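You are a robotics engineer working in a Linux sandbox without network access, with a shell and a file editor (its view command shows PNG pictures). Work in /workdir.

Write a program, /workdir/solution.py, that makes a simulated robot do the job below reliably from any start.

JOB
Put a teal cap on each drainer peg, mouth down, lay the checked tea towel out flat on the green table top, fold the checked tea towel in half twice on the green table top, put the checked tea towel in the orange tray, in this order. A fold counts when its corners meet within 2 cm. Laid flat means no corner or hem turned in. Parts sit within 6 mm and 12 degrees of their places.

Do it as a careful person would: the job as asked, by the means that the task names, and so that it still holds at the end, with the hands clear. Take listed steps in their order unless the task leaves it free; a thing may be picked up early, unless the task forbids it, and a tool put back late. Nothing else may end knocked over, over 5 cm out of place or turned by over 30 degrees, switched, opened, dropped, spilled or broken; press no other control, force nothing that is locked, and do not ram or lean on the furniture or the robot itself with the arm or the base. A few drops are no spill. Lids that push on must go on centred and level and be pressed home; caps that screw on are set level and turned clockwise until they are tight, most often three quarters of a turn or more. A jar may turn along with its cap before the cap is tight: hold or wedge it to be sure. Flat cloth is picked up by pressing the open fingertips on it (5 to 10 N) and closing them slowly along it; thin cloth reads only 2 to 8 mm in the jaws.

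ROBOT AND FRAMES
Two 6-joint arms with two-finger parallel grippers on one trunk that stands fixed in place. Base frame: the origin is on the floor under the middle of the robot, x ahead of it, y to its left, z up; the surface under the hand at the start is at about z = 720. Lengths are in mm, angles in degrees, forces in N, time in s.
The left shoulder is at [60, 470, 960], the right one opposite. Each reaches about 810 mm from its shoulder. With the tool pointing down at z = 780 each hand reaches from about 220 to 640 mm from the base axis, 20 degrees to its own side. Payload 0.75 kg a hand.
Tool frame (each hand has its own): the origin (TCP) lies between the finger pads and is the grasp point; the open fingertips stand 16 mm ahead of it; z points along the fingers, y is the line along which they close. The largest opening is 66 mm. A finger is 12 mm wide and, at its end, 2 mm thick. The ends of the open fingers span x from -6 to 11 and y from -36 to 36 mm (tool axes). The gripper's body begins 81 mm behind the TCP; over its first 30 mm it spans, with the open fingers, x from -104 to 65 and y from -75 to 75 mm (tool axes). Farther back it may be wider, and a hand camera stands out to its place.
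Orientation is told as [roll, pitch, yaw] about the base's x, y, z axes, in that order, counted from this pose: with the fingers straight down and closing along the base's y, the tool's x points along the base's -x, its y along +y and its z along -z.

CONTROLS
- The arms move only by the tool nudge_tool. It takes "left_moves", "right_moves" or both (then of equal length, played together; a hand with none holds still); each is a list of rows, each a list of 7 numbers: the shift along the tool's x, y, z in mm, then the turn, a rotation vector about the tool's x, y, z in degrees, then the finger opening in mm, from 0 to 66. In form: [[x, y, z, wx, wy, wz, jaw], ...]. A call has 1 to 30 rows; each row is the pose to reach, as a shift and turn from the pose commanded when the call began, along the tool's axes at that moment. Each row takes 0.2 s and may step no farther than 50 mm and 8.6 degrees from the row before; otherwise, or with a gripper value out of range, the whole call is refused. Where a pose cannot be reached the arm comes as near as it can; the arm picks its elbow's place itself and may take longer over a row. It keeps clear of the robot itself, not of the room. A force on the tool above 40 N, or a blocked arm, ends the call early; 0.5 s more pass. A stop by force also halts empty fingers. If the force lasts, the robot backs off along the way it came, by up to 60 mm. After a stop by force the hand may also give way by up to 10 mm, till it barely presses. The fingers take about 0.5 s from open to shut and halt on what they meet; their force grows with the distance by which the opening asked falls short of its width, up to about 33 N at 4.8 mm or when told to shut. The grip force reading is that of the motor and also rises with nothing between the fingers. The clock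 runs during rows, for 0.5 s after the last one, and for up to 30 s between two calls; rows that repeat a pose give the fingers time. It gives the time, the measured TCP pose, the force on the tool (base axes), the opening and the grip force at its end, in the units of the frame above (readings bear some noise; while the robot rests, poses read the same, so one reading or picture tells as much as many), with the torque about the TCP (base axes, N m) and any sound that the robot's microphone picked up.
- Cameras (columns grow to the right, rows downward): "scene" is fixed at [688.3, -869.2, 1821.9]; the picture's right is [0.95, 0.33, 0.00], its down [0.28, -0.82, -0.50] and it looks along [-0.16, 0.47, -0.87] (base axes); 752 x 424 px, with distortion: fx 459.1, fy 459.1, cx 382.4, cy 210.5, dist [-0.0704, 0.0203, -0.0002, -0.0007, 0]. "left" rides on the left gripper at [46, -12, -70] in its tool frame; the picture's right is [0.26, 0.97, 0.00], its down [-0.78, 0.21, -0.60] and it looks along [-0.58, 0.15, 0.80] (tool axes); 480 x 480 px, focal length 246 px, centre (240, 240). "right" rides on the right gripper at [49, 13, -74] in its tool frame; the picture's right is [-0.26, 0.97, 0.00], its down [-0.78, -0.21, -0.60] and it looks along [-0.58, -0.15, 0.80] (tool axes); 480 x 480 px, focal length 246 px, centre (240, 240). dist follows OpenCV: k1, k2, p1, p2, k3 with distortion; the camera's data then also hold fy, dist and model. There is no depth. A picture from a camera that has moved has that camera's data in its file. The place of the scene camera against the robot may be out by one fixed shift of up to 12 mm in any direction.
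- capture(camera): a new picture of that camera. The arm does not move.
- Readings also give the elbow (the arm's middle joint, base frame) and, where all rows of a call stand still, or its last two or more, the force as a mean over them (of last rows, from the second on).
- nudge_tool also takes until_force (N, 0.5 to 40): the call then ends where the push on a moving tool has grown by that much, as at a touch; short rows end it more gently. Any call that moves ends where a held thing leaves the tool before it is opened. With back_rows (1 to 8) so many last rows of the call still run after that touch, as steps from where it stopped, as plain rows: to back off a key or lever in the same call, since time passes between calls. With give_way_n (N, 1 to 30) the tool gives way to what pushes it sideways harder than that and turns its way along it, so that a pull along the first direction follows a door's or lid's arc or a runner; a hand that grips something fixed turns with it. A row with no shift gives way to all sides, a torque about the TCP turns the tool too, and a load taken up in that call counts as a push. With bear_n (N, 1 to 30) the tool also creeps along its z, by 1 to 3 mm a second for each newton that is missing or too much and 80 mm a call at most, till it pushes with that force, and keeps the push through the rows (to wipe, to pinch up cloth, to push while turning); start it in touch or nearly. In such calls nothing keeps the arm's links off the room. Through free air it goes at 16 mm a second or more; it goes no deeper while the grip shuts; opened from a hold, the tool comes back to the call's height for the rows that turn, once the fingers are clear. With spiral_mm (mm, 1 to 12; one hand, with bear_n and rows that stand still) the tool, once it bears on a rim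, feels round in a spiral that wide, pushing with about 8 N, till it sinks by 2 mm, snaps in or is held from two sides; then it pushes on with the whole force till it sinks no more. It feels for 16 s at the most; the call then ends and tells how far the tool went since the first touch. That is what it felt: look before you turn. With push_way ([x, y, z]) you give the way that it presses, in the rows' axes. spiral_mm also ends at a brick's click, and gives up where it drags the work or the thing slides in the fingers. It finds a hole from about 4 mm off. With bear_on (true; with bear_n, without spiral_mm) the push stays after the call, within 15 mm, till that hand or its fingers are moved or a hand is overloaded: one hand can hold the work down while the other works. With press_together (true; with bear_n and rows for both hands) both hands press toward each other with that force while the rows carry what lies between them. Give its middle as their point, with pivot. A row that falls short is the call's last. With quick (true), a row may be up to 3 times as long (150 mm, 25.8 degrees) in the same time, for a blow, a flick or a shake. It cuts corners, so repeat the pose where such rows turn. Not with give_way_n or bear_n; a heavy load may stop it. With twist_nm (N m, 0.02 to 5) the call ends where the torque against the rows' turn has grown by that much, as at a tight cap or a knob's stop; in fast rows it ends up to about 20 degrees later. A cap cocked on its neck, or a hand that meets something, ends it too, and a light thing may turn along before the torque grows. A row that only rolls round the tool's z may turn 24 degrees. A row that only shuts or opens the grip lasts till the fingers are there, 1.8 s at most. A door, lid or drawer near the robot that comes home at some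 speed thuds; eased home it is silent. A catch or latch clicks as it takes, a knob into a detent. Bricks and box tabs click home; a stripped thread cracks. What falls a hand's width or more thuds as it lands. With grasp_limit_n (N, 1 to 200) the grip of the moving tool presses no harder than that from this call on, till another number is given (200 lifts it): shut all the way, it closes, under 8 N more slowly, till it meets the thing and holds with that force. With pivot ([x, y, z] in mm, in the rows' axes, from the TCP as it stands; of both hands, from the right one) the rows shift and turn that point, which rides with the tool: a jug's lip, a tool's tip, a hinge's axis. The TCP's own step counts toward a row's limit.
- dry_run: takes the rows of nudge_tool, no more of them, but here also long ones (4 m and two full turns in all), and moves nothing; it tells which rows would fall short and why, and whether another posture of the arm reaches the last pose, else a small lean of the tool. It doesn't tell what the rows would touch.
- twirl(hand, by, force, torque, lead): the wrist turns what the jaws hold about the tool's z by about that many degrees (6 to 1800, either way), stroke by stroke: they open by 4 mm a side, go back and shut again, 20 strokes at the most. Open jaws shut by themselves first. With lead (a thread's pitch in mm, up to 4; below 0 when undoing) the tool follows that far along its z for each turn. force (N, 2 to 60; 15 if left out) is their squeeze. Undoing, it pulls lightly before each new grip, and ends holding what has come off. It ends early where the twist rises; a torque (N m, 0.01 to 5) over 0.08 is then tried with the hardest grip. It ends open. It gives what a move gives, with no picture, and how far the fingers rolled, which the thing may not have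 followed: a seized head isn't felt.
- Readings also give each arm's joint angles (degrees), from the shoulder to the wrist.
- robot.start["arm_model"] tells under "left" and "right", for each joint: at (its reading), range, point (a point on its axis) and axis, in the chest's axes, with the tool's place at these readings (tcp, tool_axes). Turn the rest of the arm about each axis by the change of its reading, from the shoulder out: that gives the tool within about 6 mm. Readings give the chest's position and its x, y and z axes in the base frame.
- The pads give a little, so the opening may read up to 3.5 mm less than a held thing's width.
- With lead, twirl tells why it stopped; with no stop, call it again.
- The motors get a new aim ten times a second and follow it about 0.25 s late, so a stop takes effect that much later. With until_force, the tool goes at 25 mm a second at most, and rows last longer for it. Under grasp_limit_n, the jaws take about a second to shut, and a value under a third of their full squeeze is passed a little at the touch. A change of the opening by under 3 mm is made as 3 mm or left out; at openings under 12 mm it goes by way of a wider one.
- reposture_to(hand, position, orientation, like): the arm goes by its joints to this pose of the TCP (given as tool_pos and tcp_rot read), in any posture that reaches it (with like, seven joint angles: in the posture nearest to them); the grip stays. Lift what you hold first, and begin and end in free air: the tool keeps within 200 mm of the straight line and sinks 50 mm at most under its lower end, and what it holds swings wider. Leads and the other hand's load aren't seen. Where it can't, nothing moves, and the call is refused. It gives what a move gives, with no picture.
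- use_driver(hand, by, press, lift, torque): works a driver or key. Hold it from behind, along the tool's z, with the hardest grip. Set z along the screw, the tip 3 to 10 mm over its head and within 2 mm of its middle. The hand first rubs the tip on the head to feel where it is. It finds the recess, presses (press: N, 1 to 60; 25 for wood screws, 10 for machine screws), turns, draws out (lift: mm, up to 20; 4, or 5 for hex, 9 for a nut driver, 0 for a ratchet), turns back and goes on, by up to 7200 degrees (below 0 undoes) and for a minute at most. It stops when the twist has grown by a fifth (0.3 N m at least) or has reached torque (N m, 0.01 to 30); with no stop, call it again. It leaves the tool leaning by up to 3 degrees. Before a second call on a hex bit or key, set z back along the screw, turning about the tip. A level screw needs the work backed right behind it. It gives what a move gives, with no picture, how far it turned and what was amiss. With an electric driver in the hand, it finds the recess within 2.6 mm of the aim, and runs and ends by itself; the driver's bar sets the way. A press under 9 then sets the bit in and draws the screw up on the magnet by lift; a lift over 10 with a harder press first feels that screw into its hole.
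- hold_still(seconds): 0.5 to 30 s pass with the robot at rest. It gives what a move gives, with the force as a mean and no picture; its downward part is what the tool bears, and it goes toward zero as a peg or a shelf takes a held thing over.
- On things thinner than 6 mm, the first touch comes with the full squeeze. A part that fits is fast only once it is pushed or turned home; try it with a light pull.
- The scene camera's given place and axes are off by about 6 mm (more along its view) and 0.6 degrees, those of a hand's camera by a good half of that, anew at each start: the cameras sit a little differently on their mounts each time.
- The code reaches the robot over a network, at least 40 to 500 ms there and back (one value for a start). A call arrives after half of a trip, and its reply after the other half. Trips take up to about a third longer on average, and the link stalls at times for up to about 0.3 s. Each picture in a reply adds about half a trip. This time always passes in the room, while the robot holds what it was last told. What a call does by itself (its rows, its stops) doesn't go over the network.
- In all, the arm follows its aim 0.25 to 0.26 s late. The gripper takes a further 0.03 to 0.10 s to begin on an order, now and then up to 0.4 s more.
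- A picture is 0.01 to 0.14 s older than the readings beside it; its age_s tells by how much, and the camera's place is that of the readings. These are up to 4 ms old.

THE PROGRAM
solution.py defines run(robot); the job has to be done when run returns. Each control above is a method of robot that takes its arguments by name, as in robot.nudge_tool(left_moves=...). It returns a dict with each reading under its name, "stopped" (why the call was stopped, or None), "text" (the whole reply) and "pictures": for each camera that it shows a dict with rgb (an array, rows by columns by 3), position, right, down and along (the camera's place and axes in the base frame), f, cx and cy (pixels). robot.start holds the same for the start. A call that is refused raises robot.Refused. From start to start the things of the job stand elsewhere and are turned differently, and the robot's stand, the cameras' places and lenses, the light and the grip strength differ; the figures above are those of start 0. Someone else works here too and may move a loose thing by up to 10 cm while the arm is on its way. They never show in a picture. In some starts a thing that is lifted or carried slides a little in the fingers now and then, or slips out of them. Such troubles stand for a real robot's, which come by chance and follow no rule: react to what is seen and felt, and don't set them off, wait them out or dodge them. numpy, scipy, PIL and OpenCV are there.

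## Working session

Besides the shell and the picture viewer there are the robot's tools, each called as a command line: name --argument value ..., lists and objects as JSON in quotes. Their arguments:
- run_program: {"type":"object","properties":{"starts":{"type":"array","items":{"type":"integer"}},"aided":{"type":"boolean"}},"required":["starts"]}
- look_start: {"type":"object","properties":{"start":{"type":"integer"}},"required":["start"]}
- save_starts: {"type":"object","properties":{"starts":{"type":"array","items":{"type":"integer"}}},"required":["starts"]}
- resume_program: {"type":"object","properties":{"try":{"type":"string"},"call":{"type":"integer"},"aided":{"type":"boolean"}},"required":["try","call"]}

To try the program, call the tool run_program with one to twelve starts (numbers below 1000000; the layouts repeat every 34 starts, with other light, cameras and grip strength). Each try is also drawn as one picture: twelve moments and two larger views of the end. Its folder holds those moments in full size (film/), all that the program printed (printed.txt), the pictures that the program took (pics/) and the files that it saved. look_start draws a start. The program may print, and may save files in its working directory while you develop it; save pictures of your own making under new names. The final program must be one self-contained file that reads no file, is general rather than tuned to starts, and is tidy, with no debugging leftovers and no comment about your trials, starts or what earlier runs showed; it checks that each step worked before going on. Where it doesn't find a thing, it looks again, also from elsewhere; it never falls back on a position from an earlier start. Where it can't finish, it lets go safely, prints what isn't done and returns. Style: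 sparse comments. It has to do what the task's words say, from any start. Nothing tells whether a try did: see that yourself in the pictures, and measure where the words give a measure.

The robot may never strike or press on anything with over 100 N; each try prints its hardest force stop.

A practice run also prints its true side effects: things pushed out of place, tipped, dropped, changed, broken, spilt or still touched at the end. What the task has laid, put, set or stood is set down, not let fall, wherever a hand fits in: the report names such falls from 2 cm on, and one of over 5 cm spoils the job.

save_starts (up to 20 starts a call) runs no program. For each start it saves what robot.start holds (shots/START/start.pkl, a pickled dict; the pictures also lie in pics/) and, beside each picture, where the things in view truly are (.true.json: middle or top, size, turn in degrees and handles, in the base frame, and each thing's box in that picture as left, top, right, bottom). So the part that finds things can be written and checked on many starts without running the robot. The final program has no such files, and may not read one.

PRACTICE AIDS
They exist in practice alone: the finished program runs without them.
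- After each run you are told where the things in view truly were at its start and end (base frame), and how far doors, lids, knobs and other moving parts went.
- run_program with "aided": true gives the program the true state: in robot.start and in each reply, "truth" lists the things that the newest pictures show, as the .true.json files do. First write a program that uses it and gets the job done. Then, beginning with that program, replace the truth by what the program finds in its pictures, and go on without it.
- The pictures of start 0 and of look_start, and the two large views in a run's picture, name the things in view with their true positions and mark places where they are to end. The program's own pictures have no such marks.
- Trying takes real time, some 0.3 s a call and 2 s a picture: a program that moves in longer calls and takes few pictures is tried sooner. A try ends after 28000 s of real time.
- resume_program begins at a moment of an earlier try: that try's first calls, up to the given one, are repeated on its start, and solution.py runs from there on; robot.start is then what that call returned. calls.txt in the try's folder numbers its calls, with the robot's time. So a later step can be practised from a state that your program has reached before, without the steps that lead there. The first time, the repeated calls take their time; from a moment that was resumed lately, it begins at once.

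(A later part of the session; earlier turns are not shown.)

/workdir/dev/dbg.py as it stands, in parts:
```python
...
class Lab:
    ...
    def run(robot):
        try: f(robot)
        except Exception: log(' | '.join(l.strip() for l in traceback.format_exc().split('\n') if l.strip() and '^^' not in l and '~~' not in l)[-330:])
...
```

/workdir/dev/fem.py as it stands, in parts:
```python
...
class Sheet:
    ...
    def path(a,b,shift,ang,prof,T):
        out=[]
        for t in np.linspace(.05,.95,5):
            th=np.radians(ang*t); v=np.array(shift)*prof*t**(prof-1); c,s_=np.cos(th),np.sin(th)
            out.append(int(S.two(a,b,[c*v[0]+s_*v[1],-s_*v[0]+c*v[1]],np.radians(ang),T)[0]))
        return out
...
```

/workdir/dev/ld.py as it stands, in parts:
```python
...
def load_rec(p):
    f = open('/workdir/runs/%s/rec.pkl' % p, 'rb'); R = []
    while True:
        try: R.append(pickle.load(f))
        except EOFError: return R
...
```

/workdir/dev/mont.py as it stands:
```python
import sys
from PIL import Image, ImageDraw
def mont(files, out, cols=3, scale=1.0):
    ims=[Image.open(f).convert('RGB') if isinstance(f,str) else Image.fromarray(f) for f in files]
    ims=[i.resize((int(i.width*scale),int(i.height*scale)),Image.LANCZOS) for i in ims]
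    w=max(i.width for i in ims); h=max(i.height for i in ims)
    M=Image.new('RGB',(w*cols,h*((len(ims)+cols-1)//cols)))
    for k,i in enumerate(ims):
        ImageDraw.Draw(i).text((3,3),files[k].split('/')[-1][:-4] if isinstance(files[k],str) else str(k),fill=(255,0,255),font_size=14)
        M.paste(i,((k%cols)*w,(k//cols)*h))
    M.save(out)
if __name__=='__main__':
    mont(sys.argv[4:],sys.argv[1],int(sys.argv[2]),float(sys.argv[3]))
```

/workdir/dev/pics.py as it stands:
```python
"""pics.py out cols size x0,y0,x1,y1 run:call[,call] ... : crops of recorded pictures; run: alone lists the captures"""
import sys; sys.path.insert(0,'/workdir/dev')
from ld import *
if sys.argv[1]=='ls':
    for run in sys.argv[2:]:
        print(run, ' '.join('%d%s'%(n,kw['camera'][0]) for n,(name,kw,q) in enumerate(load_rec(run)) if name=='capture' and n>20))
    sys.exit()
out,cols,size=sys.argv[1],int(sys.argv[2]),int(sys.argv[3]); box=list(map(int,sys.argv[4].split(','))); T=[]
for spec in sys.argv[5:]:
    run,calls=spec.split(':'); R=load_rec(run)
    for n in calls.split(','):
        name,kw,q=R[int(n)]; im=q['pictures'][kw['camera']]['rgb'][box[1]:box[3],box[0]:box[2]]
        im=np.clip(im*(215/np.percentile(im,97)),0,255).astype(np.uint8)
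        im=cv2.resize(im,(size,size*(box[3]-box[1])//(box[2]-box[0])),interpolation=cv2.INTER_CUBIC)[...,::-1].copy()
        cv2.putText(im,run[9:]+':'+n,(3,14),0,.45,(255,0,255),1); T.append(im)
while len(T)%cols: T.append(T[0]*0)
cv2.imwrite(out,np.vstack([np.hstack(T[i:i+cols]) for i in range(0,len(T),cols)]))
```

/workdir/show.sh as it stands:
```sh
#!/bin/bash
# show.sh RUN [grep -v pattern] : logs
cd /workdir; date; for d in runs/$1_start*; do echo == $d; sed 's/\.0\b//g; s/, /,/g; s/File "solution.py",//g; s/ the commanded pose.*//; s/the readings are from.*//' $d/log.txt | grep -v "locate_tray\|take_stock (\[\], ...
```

run_program --starts '[1,2,3,4,5,6,7,8,9,10,11,15]' --aided true

```text
start 1: the program ran to its end; ended at 404 s after 209 calls; force stops 0; side effects: none; picture: runs/031_start1/film.png
truly, at the start (base frame, mm): teal bottle cap middle [285.0, -468.0, 734.0], turned -90.0 degrees; teal bottle cap middle [275.0, -409.0, 734.0], turned -40.0 degrees; teal bottle cap middle [285.0, -350.0, 734.0], turned 10.0 degrees; teal bottle cap middle [275.0, -291.0, 734.0], turned 60.0 degrees; teal bottle cap middle [285.0, -232.0, 734.0], turned 110.0 degrees; checked tea towel middle [418.0, 239.0, 720.0], its own corners [[165.0, 168.0, 673.0], [573.0, 13.0, 722.0], [690.0, 307.0, 721.0], [254.0, 462.0, 721.0]], 100% lying open; orange tray top [563.0, -350.0, 724.0], turned 0.0 degrees; cap drainer middle [370.0, -350.0, 746.0], turned 0.0 degrees; draining board middle [328.0, -350.0, 724.0], turned 0.0 degrees; orange tray middle [563.0, -350.0, 735.0], turned 0.0 degrees; folded yellow t-shirt middle [421.0, -638.0, 751.0], turned -89.0 degrees; folded yellow t-shirt middle [419.0, -635.0, 730.0], turned -91.0 degrees
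truly, at the end (base frame, mm): teal bottle cap middle [285.0, -468.0, 734.0], turned -90.0 degrees; teal bottle cap middle [275.0, -409.0, 734.0], turned -40.0 degrees; teal bottle cap middle [285.0, -350.0, 734.0], turned 10.0 degrees; teal bottle cap middle [275.0, -291.0, 734.0], turned 60.0 degrees; teal bottle cap middle [285.0, -232.0, 734.0], turned 110.0 degrees; checked tea towel middle [557.0, -370.0, 730.0], its own corners [[471.0, -253.0, 727.0], [466.0, -265.0, 728.0], [661.0, -355.0, 725.0], [473.0, -263.0, 725.0]], 28% lying open; green table top top [498.0, -150.0, 720.0], turned -90.0 degrees; orange tray top [563.0, -350.0, 724.0], turned 0.0 degrees; cap drainer middle [370.0, -350.0, 746.0], turned 0.0 degrees; draining board middle [328.0, -350.0, 724.0], turned 0.0 degrees; folded yellow t-shirt middle [421.0, -638.0, 751.0], turned -89.0 degrees; folded yellow t-shirt middle [419.0, -635.0, 730.0], turned -91.0 degrees; orange tray middle [563.0, -350.0, 735.0], turned 0.0 degrees

start 2: the program ran to its end; ended at 323 s after 192 calls; force stops 0; side effects: none; picture: runs/031_start2/film.png
truly, at the start (base frame, mm): teal bottle cap middle [285.0, -468.0, 734.0], turned -90.0 degrees; teal bottle cap middle [275.0, -409.0, 734.0], turned -40.0 degrees; teal bottle cap middle [285.0, -350.0, 734.0], turned 10.0 degrees; teal bottle cap middle [275.0, -291.0, 734.0], turned 60.0 degrees; teal bottle cap middle [285.0, -232.0, 734.0], turned 110.0 degrees; checked tea towel middle [403.0, 267.0, 720.0], its own corners [[173.0, 186.0, 658.0], [566.0, 47.0, 722.0], [672.0, 346.0, 721.0], [231.0, 474.0, 698.0]], 100% lying open; green table top top [498.0, -150.0, 720.0], turned -90.0 degrees; orange tray top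 [563.0, -350.0, 724.0], turned 0.0 degrees; cap drainer middle [370.0, -350.0, 746.0], turned 0.0 degrees; draining board middle [328.0, -350.0, 724.0], turned 0.0 degrees; orange tray middle [563.0, -350.0, 735.0], turned 0.0 degrees; folded yellow t-shirt middle [421.0, -638.0, 751.0], turned -89.0 degrees; folded yellow t-shirt middle [419.0, -635.0, 730.0], turned -91.0 degrees
truly, at the end (base frame, mm): teal bottle cap middle [285.0, -468.0, 734.0], turned -90.0 degrees; teal bottle cap middle [275.0, -409.0, 734.0], turned -40.0 degrees; teal bottle cap middle [285.0, -350.0, 734.0], turned 10.0 degrees; teal bottle cap middle [275.0, -291.0, 734.0], turned 60.0 degrees; teal bottle cap middle [285.0, -232.0, 734.0], turned 110.0 degrees; checked tea towel middle [559.0, -365.0, 729.0], its own corners [[490.0, -244.0, 727.0], [474.0, -258.0, 725.0], [601.0, -329.0, 730.0], [491.0, -254.0, 725.0]], 27% lying open; green table top top [498.0, -150.0, 720.0], turned -90.0 degrees; orange tray top [563.0, -350.0, 724.0], turned 0.0 degrees; cap drainer middle [370.0, -350.0, 746.0], turned 0.0 degrees; draining board middle [328.0, -350.0, 724.0], turned 0.0 degrees; folded yellow t-shirt middle [421.0, -638.0, 751.0], turned -89.0 degrees; folded yellow t-shirt middle [419.0, -635.0, 730.0], turned -91.0 degrees; orange tray middle [563.0, -350.0, 735.0], turned 0.0 degrees

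start 3: the program ran to its end; ended at 379 s after 198 calls; force stops 0; side effects: none; picture: runs/031_start3/film.png
truly, at the start (base frame, mm): teal bottle cap middle [285.0, -468.0, 734.0], turned -90.0 degrees; teal bottle cap middle [275.0, -409.0, 734.0], turned -40.0 degrees; teal bottle cap middle [285.0, -350.0, 734.0], turned 10.0 degrees; teal bottle cap middle [275.0, -291.0, 734.0], turned 60.0 degrees; teal bottle cap middle [285.0, -232.0, 734.0], turned 110.0 degrees; checked tea towel middle [449.0, 200.0, 721.0], its own corners [[204.0, 46.0, 721.0], [667.0, 34.0, 722.0], [687.0, 349.0, 721.0], [224.0, 362.0, 721.0]], 100% lying open; green table top top [498.0, -150.0, 720.0], turned -90.0 degrees; orange tray top [563.0, -350.0, 724.0], turned 0.0 degrees; cap drainer middle [370.0, -350.0, 746.0], turned 0.0 degrees; draining board middle [328.0, -350.0, 724.0], turned 0.0 degrees; orange tray middle [563.0, -350.0, 735.0], turned 0.0 degrees; folded yellow t-shirt middle [421.0, -638.0, 751.0], turned -89.0 degrees; folded yellow t-shirt middle [419.0, -635.0, 730.0], turned -91.0 degrees
truly, at the end (base frame, mm): teal bottle cap middle [285.0, -468.0, 734.0], turned -90.0 degrees; teal bottle cap middle [275.0, -409.0, 734.0], turned -40.0 degrees; teal bottle cap middle [285.0, -350.0, 734.0], turned 10.0 degrees; teal bottle cap middle [275.0, -291.0, 734.0], turned 60.0 degrees; teal bottle cap middle [285.0, -232.0, 734.0], turned 110.0 degrees; checked tea towel middle [567.0, -384.0, 731.0], its own corners [[498.0, -262.0, 725.0], [503.0, -270.0, 728.0], [640.0, -377.0, 738.0], [496.0, -273.0, 725.0]], 25% lying open; green table top top [498.0, -150.0, 720.0], turned -90.0 degrees; orange tray top [563.0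, -350.0, 724.0], turned 0.0 degrees; cap drainer middle [370.0, -350.0, 746.0], turned 0.0 degrees; draining board middle [328.0, -350.0, 724.0], turned 0.0 degrees; folded yellow t-shirt middle [421.0, -638.0, 751.0], turned -89.0 degrees; folded yellow t-shirt middle [419.0, -635.0, 730.0], turned -91.0 degrees; orange tray middle [563.0, -350.0, 735.0], turned 0.0 degrees

start 4: the program ran to its end; ended at 283 s after 145 calls; force stops 0; side effects: tea towel is still touched; picture: runs/031_start4/film.png
truly, at the start (base frame, mm): teal bottle cap middle [285.0, -468.0, 734.0], turned -90.0 degrees; teal bottle cap middle [275.0, -409.0, 734.0], turned -40.0 degrees; teal bottle cap middle [285.0, -350.0, 734.0], turned 10.0 degrees; teal bottle cap middle [275.0, -291.0, 734.0], turned 60.0 degrees; teal bottle cap middle [285.0, -232.0, 734.0], turned 110.0 degrees; checked tea towel middle [380.0, 229.0, 718.0], its own corners [[182.0, 112.0, 643.0], [569.0, 32.0, 722.0], [635.0, 342.0, 721.0], [182.0, 421.0, 712.0]], 97% lying open; green table top top [498.0, -150.0, 720.0], turned -90.0 degrees; orange tray top [563.0, -350.0, 724.0], turned 0.0 degrees; cap drainer middle [370.0, -350.0, 746.0], turned 0.0 degrees; draining board middle [328.0, -350.0, 724.0], turned 0.0 degrees; orange tray middle [563.0, -350.0, 735.0], turned 0.0 degrees; folded yellow t-shirt middle [421.0, -638.0, 751.0], turned -89.0 degrees; folded yellow t-shirt middle [419.0, -635.0, 730.0], turned -91.0 degrees
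truly, at the end (base frame, mm): teal bottle cap middle [285.0, -468.0, 734.0], turned -90.0 degrees; teal bottle cap middle [275.0, -409.0, 734.0], turned -40.0 degrees; teal bottle cap middle [285.0, -350.0, 734.0], turned 10.0 degrees; teal bottle cap middle [275.0, -291.0, 734.0], turned 60.0 degrees; teal bottle cap middle [285.0, -232.0, 734.0], turned 110.0 degrees; checked tea towel middle [384.0, 126.0, 727.0], its own corners [[384.0, 90.0, 746.0], [482.0, 30.0, 723.0], [498.0, 32.0, 721.0], [329.0, 155.0, 730.0]], 27% lying open; green table top top [498.0, -150.0, 720.0], turned -90.0 degrees; orange tray top [563.0, -350.0, 724.0], turned 0.0 degrees; cap drainer middle [370.0, -350.0, 746.0], turned 0.0 degrees; draining board middle [328.0, -350.0, 724.0], turned 0.0 degrees; orange tray middle [563.0, -350.0, 735.0], turned 0.0 degrees

start 5: the program ran to its end; ended at 379 s after 175 calls; force stops 0; side effects: none; picture: runs/031_start5/film.png
truly, at the start (base frame, mm): teal bottle cap middle [335.0, -518.0, 734.0], turned -90.0 degrees; teal bottle cap middle [325.0, -459.0, 734.0], turned -40.0 degrees; teal bottle cap middle [335.0, -400.0, 734.0], turned 10.0 degrees; teal bottle cap middle [325.0, -341.0, 734.0], turned 60.0 degrees; teal bottle cap middle [335.0, -282.0, 734.0], turned 110.0 degrees; checked tea towel middle [502.0, 169.0, 721.0], its own corners [[249.0, 29.0, 721.0], [710.0, -9.0, 722.0], [748.0, 305.0, 721.0], [286.0, 343.0, 721.0]], 100% lying open; green table top top [548.0, -200.0, 720.0], turned -90.0 degrees; orange tray top [613.0, -400.0, 724.0], turned 0.0 degrees; cap drainer middle [420.0, -400.0, 746.0], turned 0.0 degrees; draining board middle [378.0, -400.0, 724.0], turned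 0.0 degrees; folded yellow t-shirt middle [471.0, -688.0, 751.0], turned -89.0 degrees; folded yellow t-shirt middle [469.0, -685.0, 730.0], turned -91.0 degrees; orange tray middle [613.0, -400.0, 735.0], turned 0.0 degrees
truly, at the end (base frame, mm): teal bottle cap middle [335.0, -518.0, 734.0], turned -90.0 degrees; teal bottle cap middle [325.0, -459.0, 734.0], turned -40.0 degrees; teal bottle cap middle [335.0, -400.0, 734.0], turned 10.0 degrees; teal bottle cap middle [325.0, -341.0, 734.0], turned 60.0 degrees; teal bottle cap middle [335.0, -282.0, 734.0], turned 110.0 degrees; checked tea towel middle [607.0, -431.0, 731.0], its own corners [[688.0, -371.0, 732.0], [684.0, -331.0, 727.0], [681.0, -314.0, 725.0], [595.0, -486.0, 739.0]], 25% lying open; green table top top [548.0, -200.0, 720.0], turned -90.0 degrees; orange tray top [613.0, -400.0, 724.0], turned 0.0 degrees; draining board middle [378.0, -400.0, 724.0], turned 0.0 degrees; cap drainer middle [420.0, -400.0, 746.0], turned 0.0 degrees; orange tray middle [613.0, -400.0, 735.0], turned 0.0 degrees; folded yellow t-shirt middle [471.0, -688.0, 751.0], turned -89.0 degrees; folded yellow t-shirt middle [469.0, -685.0, 730.0], turned -91.0 degrees; door lever middle [189.0, 722.0, 1021.0], turned to -0.0 degrees (shut 0.0, open 40.0)
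truly, parts that move: door lever turns from 0 (shut) to 40 (open) degrees: -0 at the start, -0 to -0 on the way, -0 at the end

start 6: the program ran to its end; ended at 62 s after 34 calls; force stops 0; side effects: none; picture: runs/031_start6/film.png
truly, at the start (base frame, mm): teal bottle cap middle [335.0, -518.0, 734.0], turned -90.0 degrees; teal bottle cap middle [325.0, -459.0, 734.0], turned -40.0 degrees; teal bottle cap middle [335.0, -400.0, 734.0], turned 10.0 degrees; teal bottle cap middle [325.0, -341.0, 734.0], turned 60.0 degrees; teal bottle cap middle [335.0, -282.0, 734.0], turned 110.0 degrees; checked tea towel middle [449.0, 215.0, 719.0], its own corners [[224.0, 144.0, 651.0], [604.0, -11.0, 722.0], [721.0, 284.0, 721.0], [285.0, 425.0, 694.0]], 100% lying open; orange tray top [613.0, -400.0, 724.0], turned 0.0 degrees; cap drainer middle [420.0, -400.0, 746.0], turned 0.0 degrees; draining board middle [378.0, -400.0, 724.0], turned 0.0 degrees; folded yellow t-shirt middle [471.0, -688.0, 751.0], turned -89.0 degrees; folded yellow t-shirt middle [469.0, -685.0, 730.0], turned -91.0 degrees; orange tray middle [613.0, -400.0, 735.0], turned 0.0 degrees
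truly, at the end (base frame, mm): teal bottle cap middle [335.0, -518.0, 734.0], turned -90.0 degrees; teal bottle cap middle [325.0, -459.0, 734.0], turned -40.0 degrees; teal bottle cap middle [335.0, -400.0, 734.0], turned 10.0 degrees; teal bottle cap middle [325.0, -341.0, 734.0], turned 60.0 degrees; teal bottle cap middle [335.0, -282.0, 734.0], turned 110.0 degrees; checked tea towel middle [473.0, 73.0, 722.0], its own corners [[624.0, -162.0, 721.0], [655.0, 255.0, 722.0], [345.0, 322.0, 721.0], [311.0, -134.0, 721.0]], 95% lying open; green table top top [548.0, -200.0, 720.0], turned -90.0 degrees; orange tray top [613.0, -400.0, 724.0], turned 0.0 degrees; orange tray middle [613.0, -400.0, 735.0], turned 0.0 degrees; cap drainer middle [420.0, -400.0, 746.0], turned 0.0 degrees; draining board middle [378.0, -400.0, 724.0], turned 0.0 degrees

start 7: the program ran to its end; ended at 354 s after 190 calls; force stops 0; side effects: none; picture: runs/031_start7/film.png
truly, at the start (base frame, mm): teal bottle cap middle [285.0, -468.0, 734.0], turned -90.0 degrees; teal bottle cap middle [275.0, -409.0, 734.0], turned -40.0 degrees; teal bottle cap middle [285.0, -350.0, 734.0], turned 10.0 degrees; teal bottle cap middle [275.0, -291.0, 734.0], turned 60.0 degrees; teal bottle cap middle [285.0, -232.0, 734.0], turned 110.0 degrees; checked tea towel middle [381.0, 223.0, 718.0], its own corners [[182.0, 94.0, 650.0], [579.0, 36.0, 722.0], [630.0, 348.0, 721.0], [179.0, 406.0, 704.0]], 98% lying open; green table top top [498.0, -150.0, 720.0], turned -90.0 degrees; orange tray top [563.0, -350.0, 724.0], turned 0.0 degrees; cap drainer middle [370.0, -350.0, 746.0], turned 0.0 degrees; draining board middle [328.0, -350.0, 724.0], turned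 0.0 degrees; folded yellow t-shirt middle [421.0, -638.0, 751.0], turned -89.0 degrees; orange tray middle [563.0, -350.0, 735.0], turned 0.0 degrees; folded yellow t-shirt middle [419.0, -635.0, 730.0], turned -91.0 degrees
truly, at the end (base frame, mm): teal bottle cap middle [285.0, -468.0, 734.0], turned -90.0 degrees; teal bottle cap middle [275.0, -409.0, 734.0], turned -40.0 degrees; teal bottle cap middle [285.0, -350.0, 734.0], turned 10.0 degrees; teal bottle cap middle [275.0, -291.0, 734.0], turned 60.0 degrees; teal bottle cap middle [285.0, -232.0, 734.0], turned 110.0 degrees; checked tea towel middle [510.0, 75.0, 725.0], its own corners [[606.0, 178.0, 730.0], [599.0, 165.0, 723.0], [600.0, 178.0, 721.0], [514.0, 37.0, 726.0]], 25% lying open; green table top top [498.0, -150.0, 720.0], turned -90.0 degrees; orange tray top [563.0, -350.0, 724.0], turned 0.0 degrees; cap drainer middle [370.0, -350.0, 746.0], turned 0.0 degrees; draining board middle [328.0, -350.0, 724.0], turned 0.0 degrees; folded yellow t-shirt middle [421.0, -638.0, 751.0], turned -89.0 degrees; folded yellow t-shirt middle [419.0, -635.0, 730.0], turned -91.0 degrees; orange tray middle [563.0, -350.0, 735.0], turned 0.0 degrees

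start 8: the program ran to its end; ended at 316 s after 157 calls; force stops 0; side effects: none; picture: runs/031_start8/film.png
truly, at the start (base frame, mm): teal bottle cap middle [285.0, -468.0, 734.0], turned -90.0 degrees; teal bottle cap middle [275.0, -409.0, 734.0], turned -40.0 degrees; teal bottle cap middle [285.0, -350.0, 734.0], turned 10.0 degrees; teal bottle cap middle [275.0, -291.0, 734.0], turned 60.0 degrees; teal bottle cap middle [285.0, -232.0, 734.0], turned 110.0 degrees; checked tea towel middle [459.0, 216.0, 721.0], its own corners [[205.0, 77.0, 721.0], [666.0, 37.0, 722.0], [705.0, 351.0, 721.0], [244.0, 391.0, 721.0]], 100% lying open; green table top top [498.0, -150.0, 720.0], turned -90.0 degrees; orange tray top [563.0, -350.0, 724.0], turned 0.0 degrees; cap drainer middle [370.0, -350.0, 746.0], turned 0.0 degrees; draining board middle [328.0, -350.0, 724.0], turned 0.0 degrees; orange tray middle [563.0, -350.0, 735.0], turned 0.0 degrees; folded yellow t-shirt middle [421.0, -638.0, 751.0], turned -89.0 degrees; folded yellow t-shirt middle [419.0, -635.0, 730.0], turned -91.0 degrees
truly, at the end (base frame, mm): teal bottle cap middle [285.0, -468.0, 734.0], turned -90.0 degrees; teal bottle cap middle [275.0, -409.0, 734.0], turned -40.0 degrees; teal bottle cap middle [285.0, -350.0, 734.0], turned 10.0 degrees; teal bottle cap middle [275.0, -291.0, 734.0], turned 60.0 degrees; teal bottle cap middle [285.0, -232.0, 734.0], turned 110.0 degrees; checked tea towel middle [521.0, 63.0, 726.0], its own corners [[464.0, 186.0, 721.0], [475.0, 195.0, 721.0], [592.0, 29.0, 736.0], [462.0, 170.0, 721.0]], 26% lying open; green table top top [498.0, -150.0, 720.0], turned -90.0 degrees; orange tray top [563.0, -350.0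, 724.0], turned 0.0 degrees; orange tray middle [563.0, -350.0, 735.0], turned 0.0 degrees; cap drainer middle [370.0, -350.0, 746.0], turned 0.0 degrees; draining board middle [328.0, -350.0, 724.0], turned 0.0 degrees

start 9: the program ran to its end; ended at 304 s after 166 calls; force stops 0; side effects: none; picture: runs/031_start9/film.png
truly, at the start (base frame, mm): teal bottle cap middle [285.0, -468.0, 734.0], turned -90.0 degrees; teal bottle cap middle [275.0, -409.0, 734.0], turned -40.0 degrees; teal bottle cap middle [285.0, -350.0, 734.0], turned 10.0 degrees; teal bottle cap middle [275.0, -291.0, 734.0], turned 60.0 degrees; teal bottle cap middle [285.0, -232.0, 734.0], turned 110.0 degrees; checked tea towel middle [445.0, 199.0, 721.0], its own corners [[191.0, 60.0, 721.0], [652.0, 20.0, 722.0], [691.0, 334.0, 721.0], [230.0, 374.0, 721.0]], 100% lying open; green table top top [498.0, -150.0, 720.0], turned -90.0 degrees; orange tray top [563.0, -350.0, 724.0], turned 0.0 degrees; cap drainer middle [370.0, -350.0, 746.0], turned 0.0 degrees; draining board middle [328.0, -350.0, 724.0], turned 0.0 degrees; orange tray middle [563.0, -350.0, 735.0], turned 0.0 degrees; folded yellow t-shirt middle [421.0, -638.0, 751.0], turned -89.0 degrees; folded yellow t-shirt middle [419.0, -635.0, 730.0], turned -91.0 degrees
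truly, at the end (base frame, mm): teal bottle cap middle [285.0, -468.0, 734.0], turned -90.0 degrees; teal bottle cap middle [275.0, -409.0, 734.0], turned -40.0 degrees; teal bottle cap middle [285.0, -350.0, 734.0], turned 10.0 degrees; teal bottle cap middle [275.0, -291.0, 734.0], turned 60.0 degrees; teal bottle cap middle [285.0, -232.0, 734.0], turned 110.0 degrees; checked tea towel middle [559.0, -366.0, 729.0], its own corners [[636.0, -231.0, 725.0], [646.0, -265.0, 727.0], [646.0, -244.0, 725.0], [463.0, -422.0, 731.0]], 28% lying open; green table top top [498.0, -150.0, 720.0], turned -90.0 degrees; orange tray top [563.0, -350.0, 724.0], turned 0.0 degrees; cap drainer middle [370.0, -350.0, 746.0], turned 0.0 degrees; draining board middle [328.0, -350.0, 724.0], turned 0.0 degrees; folded yellow t-shirt middle [421.0, -638.0, 751.0], turned -89.0 degrees; folded yellow t-shirt middle [419.0, -635.0, 730.0], turned -91.0 degrees; orange tray middle [563.0, -350.0, 735.0], turned 0.0 degrees

start 10: the program ran to its end; ended at 322 s after 199 calls; force stops 0; side effects: none; picture: runs/031_start10/film.png
truly, at the start (base frame, mm): teal bottle cap middle [335.0, -518.0, 734.0], turned -90.0 degrees; teal bottle cap middle [325.0, -459.0, 734.0], turned -40.0 degrees; teal bottle cap middle [335.0, -400.0, 734.0], turned 10.0 degrees; teal bottle cap middle [325.0, -341.0, 734.0], turned 60.0 degrees; teal bottle cap middle [335.0, -282.0, 734.0], turned 110.0 degrees; checked tea towel middle [441.0, 204.0, 719.0], its own corners [[227.0, 19.0, 700.0], [678.0, 68.0, 722.0], [656.0, 384.0, 721.0], [234.0, 333.0, 673.0]], 100% lying open; green table top top [548.0, -200.0, 720.0], turned -90.0 degrees; orange tray top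 [613.0, -400.0, 724.0], turned 0.0 degrees; cap drainer middle [420.0, -400.0, 746.0], turned 0.0 degrees; draining board middle [378.0, -400.0, 724.0], turned 0.0 degrees; folded yellow t-shirt middle [471.0, -688.0, 751.0], turned -89.0 degrees; orange tray middle [613.0, -400.0, 735.0], turned 0.0 degrees; folded yellow t-shirt middle [469.0, -685.0, 730.0], turned -91.0 degrees
truly, at the end (base frame, mm): teal bottle cap middle [335.0, -518.0, 734.0], turned -90.0 degrees; teal bottle cap middle [325.0, -459.0, 734.0], turned -40.0 degrees; teal bottle cap middle [335.0, -400.0, 734.0], turned 10.0 degrees; teal bottle cap middle [325.0, -341.0, 734.0], turned 60.0 degrees; teal bottle cap middle [335.0, -282.0, 734.0], turned 110.0 degrees; checked tea towel middle [562.0, 9.0, 728.0], its own corners [[489.0, 136.0, 722.0], [574.0, 57.0, 723.0], [569.0, 65.0, 723.0], [497.0, 129.0, 721.0]], 26% lying open; green table top top [548.0, -200.0, 720.0], turned -90.0 degrees; orange tray top [613.0, -400.0, 724.0], turned 0.0 degrees; draining board middle [378.0, -400.0, 724.0], turned 0.0 degrees; cap drainer middle [420.0, -400.0, 746.0], turned 0.0 degrees; orange tray middle [613.0, -400.0, 735.0], turned 0.0 degrees; folded yellow t-shirt middle [471.0, -688.0, 751.0], turned -89.0 degrees; folded yellow t-shirt middle [469.0, -685.0, 730.0], turned -91.0 degrees

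start 11: the program ran to its end; ended at 384 s after 182 calls; force stops 0; side effects: none; picture: runs/031_start11/film.png
truly, at the start (base frame, mm): teal bottle cap middle [335.0, -518.0, 734.0], turned -90.0 degrees; teal bottle cap middle [325.0, -459.0, 734.0], turned -40.0 degrees; teal bottle cap middle [335.0, -400.0, 734.0], turned 10.0 degrees; teal bottle cap middle [325.0, -341.0, 734.0], turned 60.0 degrees; teal bottle cap middle [335.0, -282.0, 734.0], turned 110.0 degrees; checked tea towel middle [497.0, 168.0, 721.0], its own corners [[245.0, 26.0, 721.0], [706.0, -8.0, 722.0], [741.0, 306.0, 721.0], [280.0, 340.0, 721.0]], 100% lying open; green table top top [548.0, -200.0, 720.0], turned -90.0 degrees; orange tray top [613.0, -400.0, 724.0], turned 0.0 degrees; draining board middle [378.0, -400.0, 724.0], turned 0.0 degrees; cap drainer middle [420.0, -400.0, 746.0], turned 0.0 degrees; folded yellow t-shirt middle [471.0, -688.0, 751.0], turned -89.0 degrees
truly, at the end (base frame, mm): teal bottle cap middle [335.0, -518.0, 734.0], turned -90.0 degrees; teal bottle cap middle [325.0, -459.0, 734.0], turned -40.0 degrees; teal bottle cap middle [335.0, -400.0, 734.0], turned 10.0 degrees; teal bottle cap middle [325.0, -341.0, 734.0], turned 60.0 degrees; teal bottle cap middle [335.0, -282.0, 734.0], turned 110.0 degrees; checked tea towel middle [613.0, -411.0, 729.0], its own corners [[538.0, -292.0, 726.0], [533.0, -305.0, 728.0], [659.0, -379.0, 731.0], [538.0, -302.0, 725.0]], 26% lying open; green table top top [548.0, -200.0, 720.0], turned -90.0 degrees; orange tray top [613.0, -400.0, 724.0], turned 0.0 degrees; draining board middle [378.0, -400.0, 724.0], turned 0.0 degrees; cap drainer middle [420.0, -400.0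, 746.0], turned 0.0 degrees; orange tray middle [613.0, -400.0, 735.0], turned 0.0 degrees; folded yellow t-shirt middle [471.0, -688.0, 751.0], turned -89.0 degrees; folded yellow t-shirt middle [469.0, -685.0, 730.0], turned -91.0 degrees

start 15: the program ran to its end; ended at 386 s after 199 calls; force stops 0; side effects: none; picture: runs/031_start15/film.png
truly, at the start (base frame, mm): teal bottle cap middle [285.0, -468.0, 734.0], turned -90.0 degrees; teal bottle cap middle [275.0, -409.0, 734.0], turned -40.0 degrees; teal bottle cap middle [285.0, -350.0, 734.0], turned 10.0 degrees; teal bottle cap middle [275.0, -291.0, 734.0], turned 60.0 degrees; teal bottle cap middle [285.0, -232.0, 734.0], turned 110.0 degrees; checked tea towel middle [468.0, 193.0, 721.0], its own corners [[240.0, 15.0, 721.0], [701.0, 50.0, 722.0], [689.0, 366.0, 721.0], [228.0, 331.0, 721.0]], 100% lying open; green table top top [498.0, -150.0, 720.0], turned -90.0 degrees; orange tray top [563.0, -350.0, 724.0], turned 0.0 degrees; cap drainer middle [370.0, -350.0, 746.0], turned 0.0 degrees; draining board middle [328.0, -350.0, 724.0], turned 0.0 degrees; folded yellow t-shirt middle [421.0, -638.0, 751.0], turned -89.0 degrees; folded yellow t-shirt middle [419.0, -635.0, 730.0], turned -91.0 degrees; orange tray middle [563.0, -350.0, 735.0], turned 0.0 degrees
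truly, at the end (base frame, mm): teal bottle cap middle [285.0, -468.0, 734.0], turned -90.0 degrees; teal bottle cap middle [275.0, -409.0, 734.0], turned -40.0 degrees; teal bottle cap middle [285.0, -350.0, 734.0], turned 10.0 degrees; teal bottle cap middle [275.0, -291.0, 734.0], turned 60.0 degrees; teal bottle cap middle [285.0, -232.0, 734.0], turned 110.0 degrees; checked tea towel middle [561.0, -448.0, 735.0], its own corners [[485.0, -336.0, 727.0], [492.0, -349.0, 728.0], [474.0, -364.0, 731.0], [488.0, -342.0, 725.0]], 24% lying open; orange tray top [563.0, -354.0, 724.0], turned 1.0 degrees; cap drainer middle [370.0, -350.0, 746.0], turned 0.0 degrees; draining board middle [328.0, -350.0, 724.0], turned 0.0 degrees; folded yellow t-shirt middle [421.0, -638.0, 751.0], turned -89.0 degrees; folded yellow t-shirt middle [419.0, -635.0, 730.0], turned -91.0 degrees; orange tray middle [563.0, -354.0, 735.0], turned 1.0 degrees; door lever middle [139.0, 772.0, 1021.0], turned to -0.0 degrees (shut 0.0, open 40.0)
truly, parts that move: door lever turns from 0 (shut) to 40 (open) degrees: -0 at the start, -0 to -0 on the way, -0 at the end
```

```bash
cd /workdir && ./show.sh 031 "hover\|floor\|clamp\|pinch\|  f \|inspect flat\|inspect strip" | cut -c1-170
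```

```text
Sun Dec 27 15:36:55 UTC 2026
== runs/031_start1
VARIANT {}
    near [1,1] bend [4,-156] at [278,127] strip [512,119,2] 177 top 16 gaps [-13,-1] [-15,0] len 460
    hump [[0,3,4,15,61.7]]
    moved [6,-1] mouth [40,0]
    one [[4,1],[20,-2]] tip [37,-18] z [1,22,1,1]
    up [[233,-5,1],[-213,10,62],[-241,-2,1],[220,-4,1]] [1.9,1.9]
    far [nan nan] err [nan nan] guess err [-8,-4] end [nan nan] pair [[59,46,1],[-32,42,155],[-73,-134,50],[46,46,1]]
    pre [[0,0],[-19,-4],[-107,-193],[-13,-2]] [1,58,1,1]
    down [[0,0],[-17,-6],[-109,-195],[-13,-2]] [1,26,1,1] [[-1,-1,0,5,1.6],[-1,0,0,-3,2.2]]
175 inspect at [476,94,2] [[32,52,-1],[22,50,3],[-73,-150,-1],[18,48,-1]] open 0.27 top 41 max 228
188 inspect at [492,144,2] [[-41,42,-1],[-46,32,2],[129,-102,-1],[-41,28,-1]] open 0.27 top 36 max 223
END 403.9 at [518,-284,6] [[-47,31,1],[-52,19,2],[143,-71,-1],[-45,21,-1]] open 0.28 top 39 max 216
== runs/031_start10
   !! 51 row 8 (left hand): the held thing left the tool;
VARIANT {'n0': 45,'g': 36,'span': 66}
    near [2,0] bend [6,-149] at [275,72] strip [508,66,2] 177 top 15 gaps [-13,-2] [-13,-2] len 461
    hump [[1,4,5,11,66]]
    moved [7,-2] mouth [80,0]
    one [[-2,0],[9,-7]] tip [49,-8] z [3,4,1,1]
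    up [[233,11,3],[-224,-13,4],[-234,-2,1],[225,5,1]] [0,2.4]
    far [488,26] err [-1,1] guess err [3,35] end [nan nan] pair [[33,55,3],[-33,-51,11],[-27,-51,10],[26,48,1]]
    pre [[1,-1],[-57,-105],[-50,-98],[-6,-8]] [3,3,3,1]
    down [[1,-1],[-55,-105],[-49,-98],[-6,-8]] [3,3,3,1] [[1,0,0,4,0],[0,0,1,3,2.2]]
166 inspect at [456,-24,3] [[31,50,0],[-30,-50,0],[-24,-44,1],[24,44,-2]] open 0.27 top 34 max 118
179 inspect at [532,90,2] [[-43,40,0],[41,-40,0],[37,-32,0],[-35,32,-2]] open 0.26 top 41 max 116
END 322 at [532,97,2] [[-43,39,0],[42,-40,1],[37,-32,1],[-35,32,-1]] open 0.26 top 42 max 116
== runs/031_start11
VARIANT {'b': 16,'gather': 22,'ins': 16}
    near [3,1] bend [5,-146] at [274,77] strip [512,68,2] 177 top 16 gaps [-12,0] [-13,-4] len 461
    hump [[0,3,4,14,61.6]]
    moved [8,-3] mouth [43,0]
    one [[6,6],[21,0]] tip [38,-16] z [1,23,2,1]
    up [[228,-6,1],[-206,11,62],[-238,-1,1],[216,-5,1]] [1.8,2.2]
    far [502,41] err [-1,-4] guess err [1,16] end [nan nan] pair [[67,28,1],[-16,50,150],[-106,-106,61],[55,28,1]]
    pre [[1,4],[-26,2],[-136,-138],[-11,3]] [1,52,21,1]
    down [[1,4],[-24,1],[-135,-135],[-11,3]] [1,24,20,1] [[0,0,0,5,1.8],[0,1,0,4,2.2]]
149 inspect at [466,37,6] [[39,36,-4],[23,37,-2],[-87,-107,12],[26,34,-5]] open 0.25 top 48 max 191
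162 inspect at [522,80,6] [[-27,44,-4],[-34,29,-2],[89,-104,10],[-28,32,-4]] open 0.26 top 36 max 188
END 384.1 at [567,-320,8] [[-29,28,-2],[-34,14,0],[92,-60,4],[-29,18,-2]] open 0.26 top 38 max 149
== runs/031_start15
VARIANT {'n0': 7,'span': 50,'gather': 14,'g': 32,'land': 4}
    near [-1,2] bend [9,-156] at [270,127] strip [503,119,2] 178 top 17 gaps [-13,2] [-13,0] len 461
    hump [[2,2,4,9,49.7]]
    moved [3,-1] mouth [37,0]
    one [[1,0],[27,-4]] tip [33,-17] z [1,21,1,1]
    up [[230,-2,1],[-206,8,60],[-244,-6,1],[218,0,1]] [1.9,1.9]
    far [516,96] err [-2,-4] guess err [-7,19] end [nan nan] pair [[73,30,1],[-26,50,146],[-108,-108,72],[60,30,1]]
    pre [[2,4],[-28,-5],[-138,-94],[-11,3]] [1,51,6,1]
    down [[2,5],[-26,-6],[-139,-88],[-10,4]] [3,21,5,1] [[0,0,2,5,1.9],[1,1,0,5,1.9]]
164 inspect at [472,102,3] [[38,30,-2],[26,19,1],[-91,-77,2],[26,28,-2]] open 0.26 top 43 max 168
168 change 189
177 inspect at [467,135,5] [[-16,45,-4],[-12,31,-1],[47,-108,9],[-18,32,-4]] open 0.26 top 39 max 166
END 386.3 at [485,-348,8] [[0,12,-1],[7,-1,0],[-11,-16,3],[3,6,-3]] open 0.24 top 43 max 30
== runs/031_start2
VARIANT {'gather': 26}
    near [3,1] bend [4,-155] at [278,134] strip [513,118,2] 176 top 16 gaps [-14,0] [-15,0] len 460
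    hump [[1,4,7,12,62]]
    moved [5,-2] mouth [46,0]
    one [[-4,2],[17,-1]] tip [37,-17] z [1,22,1,1]
    up [[233,-12,1],[-209,16,63],[-242,6,1],[219,-11,1]] [1.6,1.8]
    far [507,125] err [0,1] guess err [0,-7] end [nan nan] pair [[65,44,1],[-20,43,152],[-95,-129,55],[50,43,1]]
    pre [[0,-1],[-21,0],[-130,-155],[-15,-3]] [1,57,9,1]
    down [[0,-1],[-18,-1],[-132,-154],[-14,-3]] [1,27,10,1] [[0,0,1,4,1.6],[1,0,1,6,1.8]]
157 inspect at [466,108,3] [[40,36,-2],[29,44,0],[-94,-112,5],[25,32,-2]] open 0.27 top 34 max 199
170 inspect at [473,141,4] [[-20,46,-3],[-35,39,-2],[77,-117,9],[-21,31,-3]] open 0.26 top 36 max 192
END 322.6 at [514,-271,7] [[-24,27,0],[-40,13,-2],[87,-58,3],[-23,17,-2]] open 0.27 top 40 max 146
== runs/031_start3
VARIANT {'gather': 13,'span': 66,'g': 38}
    near [0,1] bend [5,-155] at [280,133] strip [515,119,2] 177 top 17 gaps [-13,2] [-13,0] len 461
    hump [[3,2,4,11,65.9]]
    moved [2,-1] mouth [45,0]
    one [[3,2],[20,0]] tip [43,-16] z [1,21,1,1]
    up [[232,-7,1],[-211,12,62],[-241,-1,1],[220,-5,1]] [1.9,1.9]
    far [497,128] err [-5,1] guess err [-1,-5] end [nan nan] pair [[56,44,1],[-20,40,150],[-80,-128,45],[44,44,1]]
    pre [[5,-1],[-20,-3],[-111,-168],[-8,-1]] [1,57,18,1]
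    down [[5,-1],[-17,-3],[-114,-169],[-8,-1]] [1,27,19,1] [[-1,-1,1,5,1.9],[-1,1,1,3,1.9]]
163 inspect at [463,80,6] [[38,43,-5],[31,33,-2],[-91,-118,13],[23,43,-5]] open 0.25 top 37 max 207
176 inspect at [485,136,6] [[-36,41,-5],[-30,33,-2],[104,-101,13],[-38,28,-5]] open 0.25 top 37 max 200
END 378.7 at [534,-296,9] [[-36,34,-4],[-31,26,-1],[106,-82,9],[-38,22,-4]] open 0.25 top 39 max 183
== runs/031_start4
VARIANT {'k': -1,'n0': 22,'g': 42}
    near [2,-2] bend [16,-156] at [276,-12] strip [506,-15,2] 0 top 15 gaps [-13,1] [-13,-2] len 460
    hump [[3,-3,6,17,62.3]]
    moved [9,-3] mouth [60,0]
    one [[0,3],[11,2]] tip [50,-17] z [3,3,1,1]
    up [[-233,12,2],[220,-14,3],[235,-10,1],[-221,12,1]] [1.9,0]
    far [502,36] err [-2,-2] guess err [-10,48] end [nan nan] pair [[-41,-23,27],[65,-31,3],[81,-29,1],[-106,83,31]]
    pre [[-114,-45],[-14,6],[2,2],[-176,-106]] [28,3,1,14]
    down [[-117,-46],[-15,7],[1,4],[-176,-107]] [26,3,1,10] [[0,0,-2,-2,1.8],[-1,0,-2,0,0]]
TROUBLE the right hand cannot reach [454.  59. 735.]
== runs/031_start5
VARIANT {'k': -1,'n0': 45,'g': 42,'span': 66}
    near [-1,1] bend [22,-145] at [274,-57] strip [513,-64,2] 0 top 16 gaps [-15,13] [-16,-1] len 460
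    hump [[2,-3,4,11,65.6]]
    moved [6,-3] mouth [82,0]
    one [[-5,9],[9,19]] tip [57,-8] z [1,4,1,1]
    up [[-215,10,13],[209,-16,4],[230,-12,1],[-225,18,1]] [2,1.4]
    far [467,-61] err [-6,-4] guess err [14,-8] end [21,-151] pair [[-36,-29,132],[52,-36,4],[74,-35,1],[-90,99,41]]
    pre [[-80,2],[-20,7],[0,0],[-180,-91]] [56,4,1,22]
    down [[-78,-1],[-20,7],[0,0],[-179,-90]] [33,4,1,18] [[1,-1,1,5,2],[-1,1,1,5,1.4]]
142 inspect at [408,-43,12] [[-13,-21,13],[38,-40,-8],[58,-40,-11],[-84,100,6]] open 0.24 top 48 max 200
155 inspect at [614,53,10] [[22,-8,14],[31,38,-8],[30,57,-10],[-83,-87,4]] open 0.23 top 38 max 184
END 379 at [662,-376,11] [[26,4,1],[22,44,-4],[19,62,-6],[-67,-110,8]] open 0.25 top 41 max 193
== runs/031_start6
TROUBLE a move was cut short: None
== runs/031_start7
VARIANT {'k': -1,'n0': -6,'gather': 32,'g': 38}
    near [0,-1] bend [15,-156] at [282,-22] strip [519,-21,2] 0 top 16 gaps [-13,1] [-15,-1] len 460
    hump [[3,-1,3,11,61.8]]
    moved [6,-4] mouth [39,0]
    one [[8,2],[15,3]] tip [38,-15] z [16,3,1,5]
    up [[-222,-8,56],[217,-2,3],[231,-2,1],[-227,12,4]] [1.8,1.8]
    far [504,7] err [-3,-8] guess err [-3,18] end [nan nan] pair [[-14,-33,149],[47,-15,3],[61,-16,1],[-95,65,33]]
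    pre [[-8,2],[-14,0],[0,0],[-149,-80]] [49,3,1,9]
    down [[-5,1],[-14,0],[0,0],[-150,-80]] [21,3,1,8] [[0,0,-1,-3,1.8],[1,0,1,4,1.5]]
154 inspect at [465,-4,6] [[35,-30,6],[25,-22,-2],[38,-26,-4],[-99,78,2]] open 0.26 top 29 max 173
167 inspect at [580,128,5] [[28,38,5],[20,25,-2],[22,38,-4],[-68,-101,2]] open 0.26 top 26 max 169
END 353.4 at [580,140,5] [[26,38,5],[19,26,-2],[20,38,-4],[-66,-102,1]] open 0.25 top 26 max 168
== runs/031_start8
VARIANT {'n0': 22,'g': 40}
    near [-3,-2] bend [3,-155] at [275,133] strip [507,116,2] 176 top 16 gaps [-13,1] [-14,1] len 460
    hump [[2,3,6,11,61.8]]
    moved [5,-3] mouth [54,0]
    one [[0,2],[11,0]] tip [45,-16] z [1,8,1,1]
    up [[232,-4,1],[-216,9,55],[-236,-2,1],[220,-3,1]] [2,2]
    far [488,137] err [-9,7] guess err [2,-10] end [nan nan] pair [[57,54,1],[-16,26,167],[-82,-133,50],[41,54,1]]
    pre [[0,0],[1,-10],[-115,-171],[-16,-1]] [1,53,18,1]
    down [[-4,1],[1,-9],[-119,-170],[-20,-1]] [1,18,18,1] [[-1,0,0,-2,2],[-1,0,0,-2,2]]
147 inspect at [458,108,5] [[30,46,-4],[41,36,-4],[-84,-127,12],[14,44,-4]] open 0.26 top 36 max 208
TROUBLE a move was cut short: None
== runs/031_start9
VARIANT {'k': -1,'n0': 20,'gather': 26,'b': 14,'g': 46}
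    near [-1,-1] bend [19,-156] at [274,-11] strip [508,-18,2] 0 top 16 gaps [-12,1] [-14,0] len 459
    hump [[2,-2,4,15,62.1]]
    moved [9,-4] mouth [59,0]
    one [[8,-1],[9,-2]] tip [50,-17] z [16,3,1,1]
    up [[-224,2,56],[218,-11,3],[232,-11,1],[-226,19,1]] [1.9,1.9]
    far [501,7] err [-4,-7] guess err [-10,13] end [nan nan] pair [[-48,-44,162],[65,-47,3],[78,-48,1],[-95,138,37]]
    pre [[-5,-2],[-13,0],[0,0],[-172,-176]] [49,3,1,21]
    down [[-1,-2],[-14,0],[0,0],[-171,-175]] [21,3,1,22] [[1,0,0,4,1.9],[1,0,0,0,1.5]]
131 inspect at [461,23,6] [[46,-51,-4],[20,-51,-2],[34,-54,-4],[-99,155,12]] open 0.28 top 30 max 252
144 inspect at [557,132,4] [[48,50,-4],[49,24,-2],[50,36,-4],[-148,-110,8]] open 0.28 top 22 max 253
END 303.8 at [598,-290,7] [[38,60,-2],[48,26,0],[48,46,-2],[-135,-132,4]] open 0.28 top 30 max 258
```

```bash
cd /workdir && python3 - <<'E'
import sys; sys.path.insert(0,'dev')
from ld import *
import subprocess
specs=[]
for s in (1,2,3,11,15,8,10,7,9,4):
    R=load_rec('031_start%d'%s)
    # first single capture after the last pair of left/right captures
    cam='left' if s not in (4,5,7,9) else 'right'
    c=[n for n,(a,k,q) in enumerate(R) if a=='capture' and n>40 and k['camera']==cam and R[n-1][0]!='capture' and R[n+1][0]!='capture']
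    t=lambda n: np.round(next(t for t in R[n][2]['truth'] if 'towel' in t['name'])['own_corners']).astype(int).tolist()
    print(s,c[:4],t(c[0]))
    specs.append('031_start%d:%d'%(s,c[0]))
subprocess.run(['python3','dev/pics.py','v/m.png','5','380','120,60,400,340']+specs)
E
```

```text
1 [127, 131, 135, 139] [[745, 112, 721], [297, 130, 722], [291, 132, 720], [732, 112, 721]]
2 [115, 119, 123, 127] [[743, 107, 721], [308, 134, 722], [303, 137, 720], [730, 108, 721]]
3 [115, 119, 123, 127] [[748, 110, 721], [302, 130, 722], [293, 132, 721], [736, 113, 721]]
11 [106, 110, 114, 118] [[743, 60, 721], [298, 82, 724], [294, 80, 721], [731, 60, 721]]
15 [116, 120, 124, 128] [[736, 115, 721], [286, 123, 729], [284, 124, 720], [724, 117, 721]]
8 [102, 106, 110, 114] [[736, 106, 721], [295, 130, 722], [281, 133, 721], [723, 107, 721]]
10 [117, 121, 127, 131] [[740, 61, 721], [298, 79, 725], [286, 81, 721], [728, 60, 721]]
7 [109, 113, 117, 121] [[311, -27, 723], [737, -21, 723], [750, -21, 721], [311, -25, 733]]
9 [88, 92, 96, 100] [[301, -18, 737], [728, -22, 723], [741, -21, 721], [302, -18, 721]]Traceback (most recent call last):
  File "<stdin>", line 9, in <module>
IndexError: list index out of range
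```

View /workdir/v/m.png

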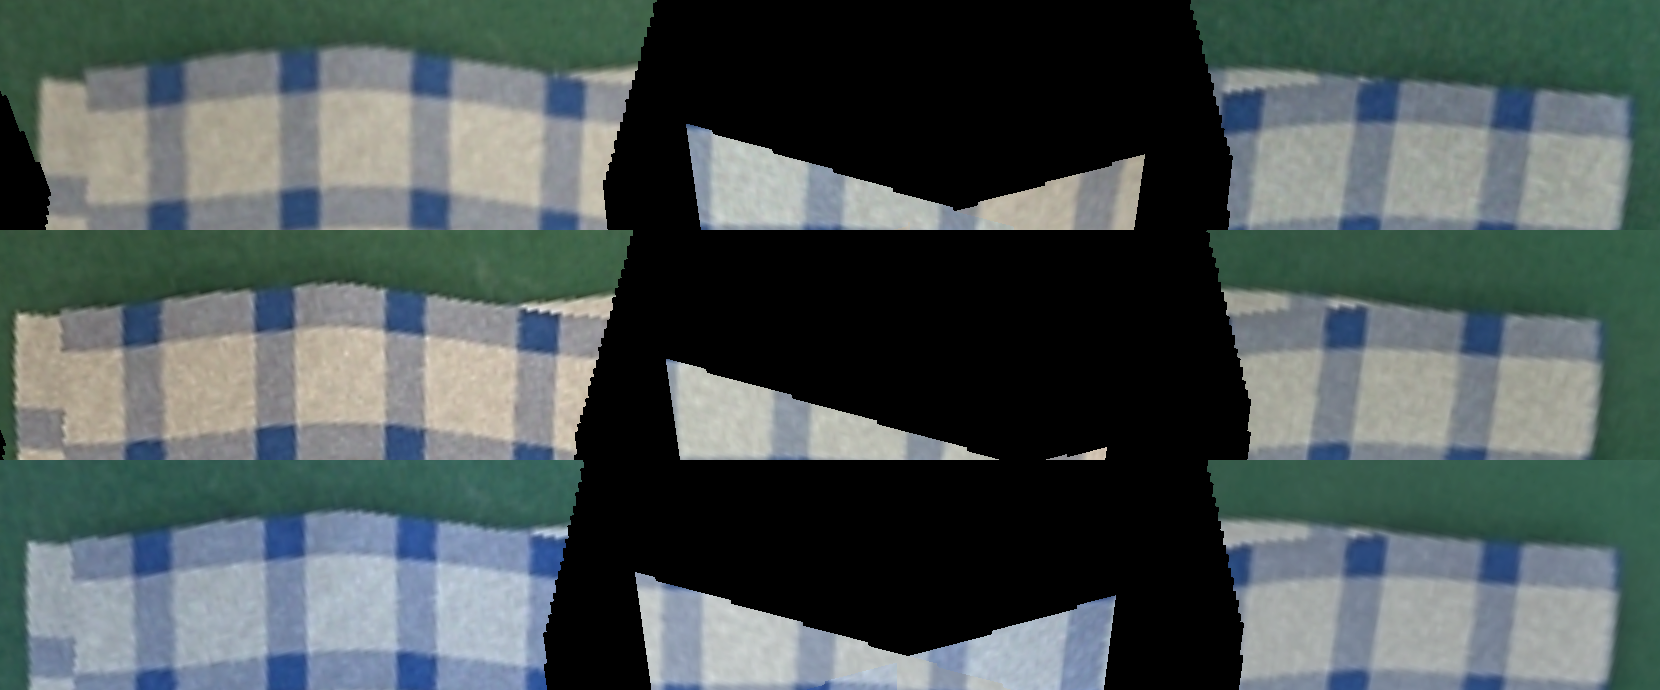

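```bash
cd /workdir && python3 dev/pics.py v/m.png 6 315 130,70,370,310 031_start1:127 031_start2:115 031_start3:115 031_start11:106 031_start15:116 031_start8:102 031_start1:131 031_start2:119 031_start3:119 031_start11:110 031_start15:120 031_start8:106 031_start10:117,121 031_start7:109,113 031_start9:88,92
```

```text
(no output)
```

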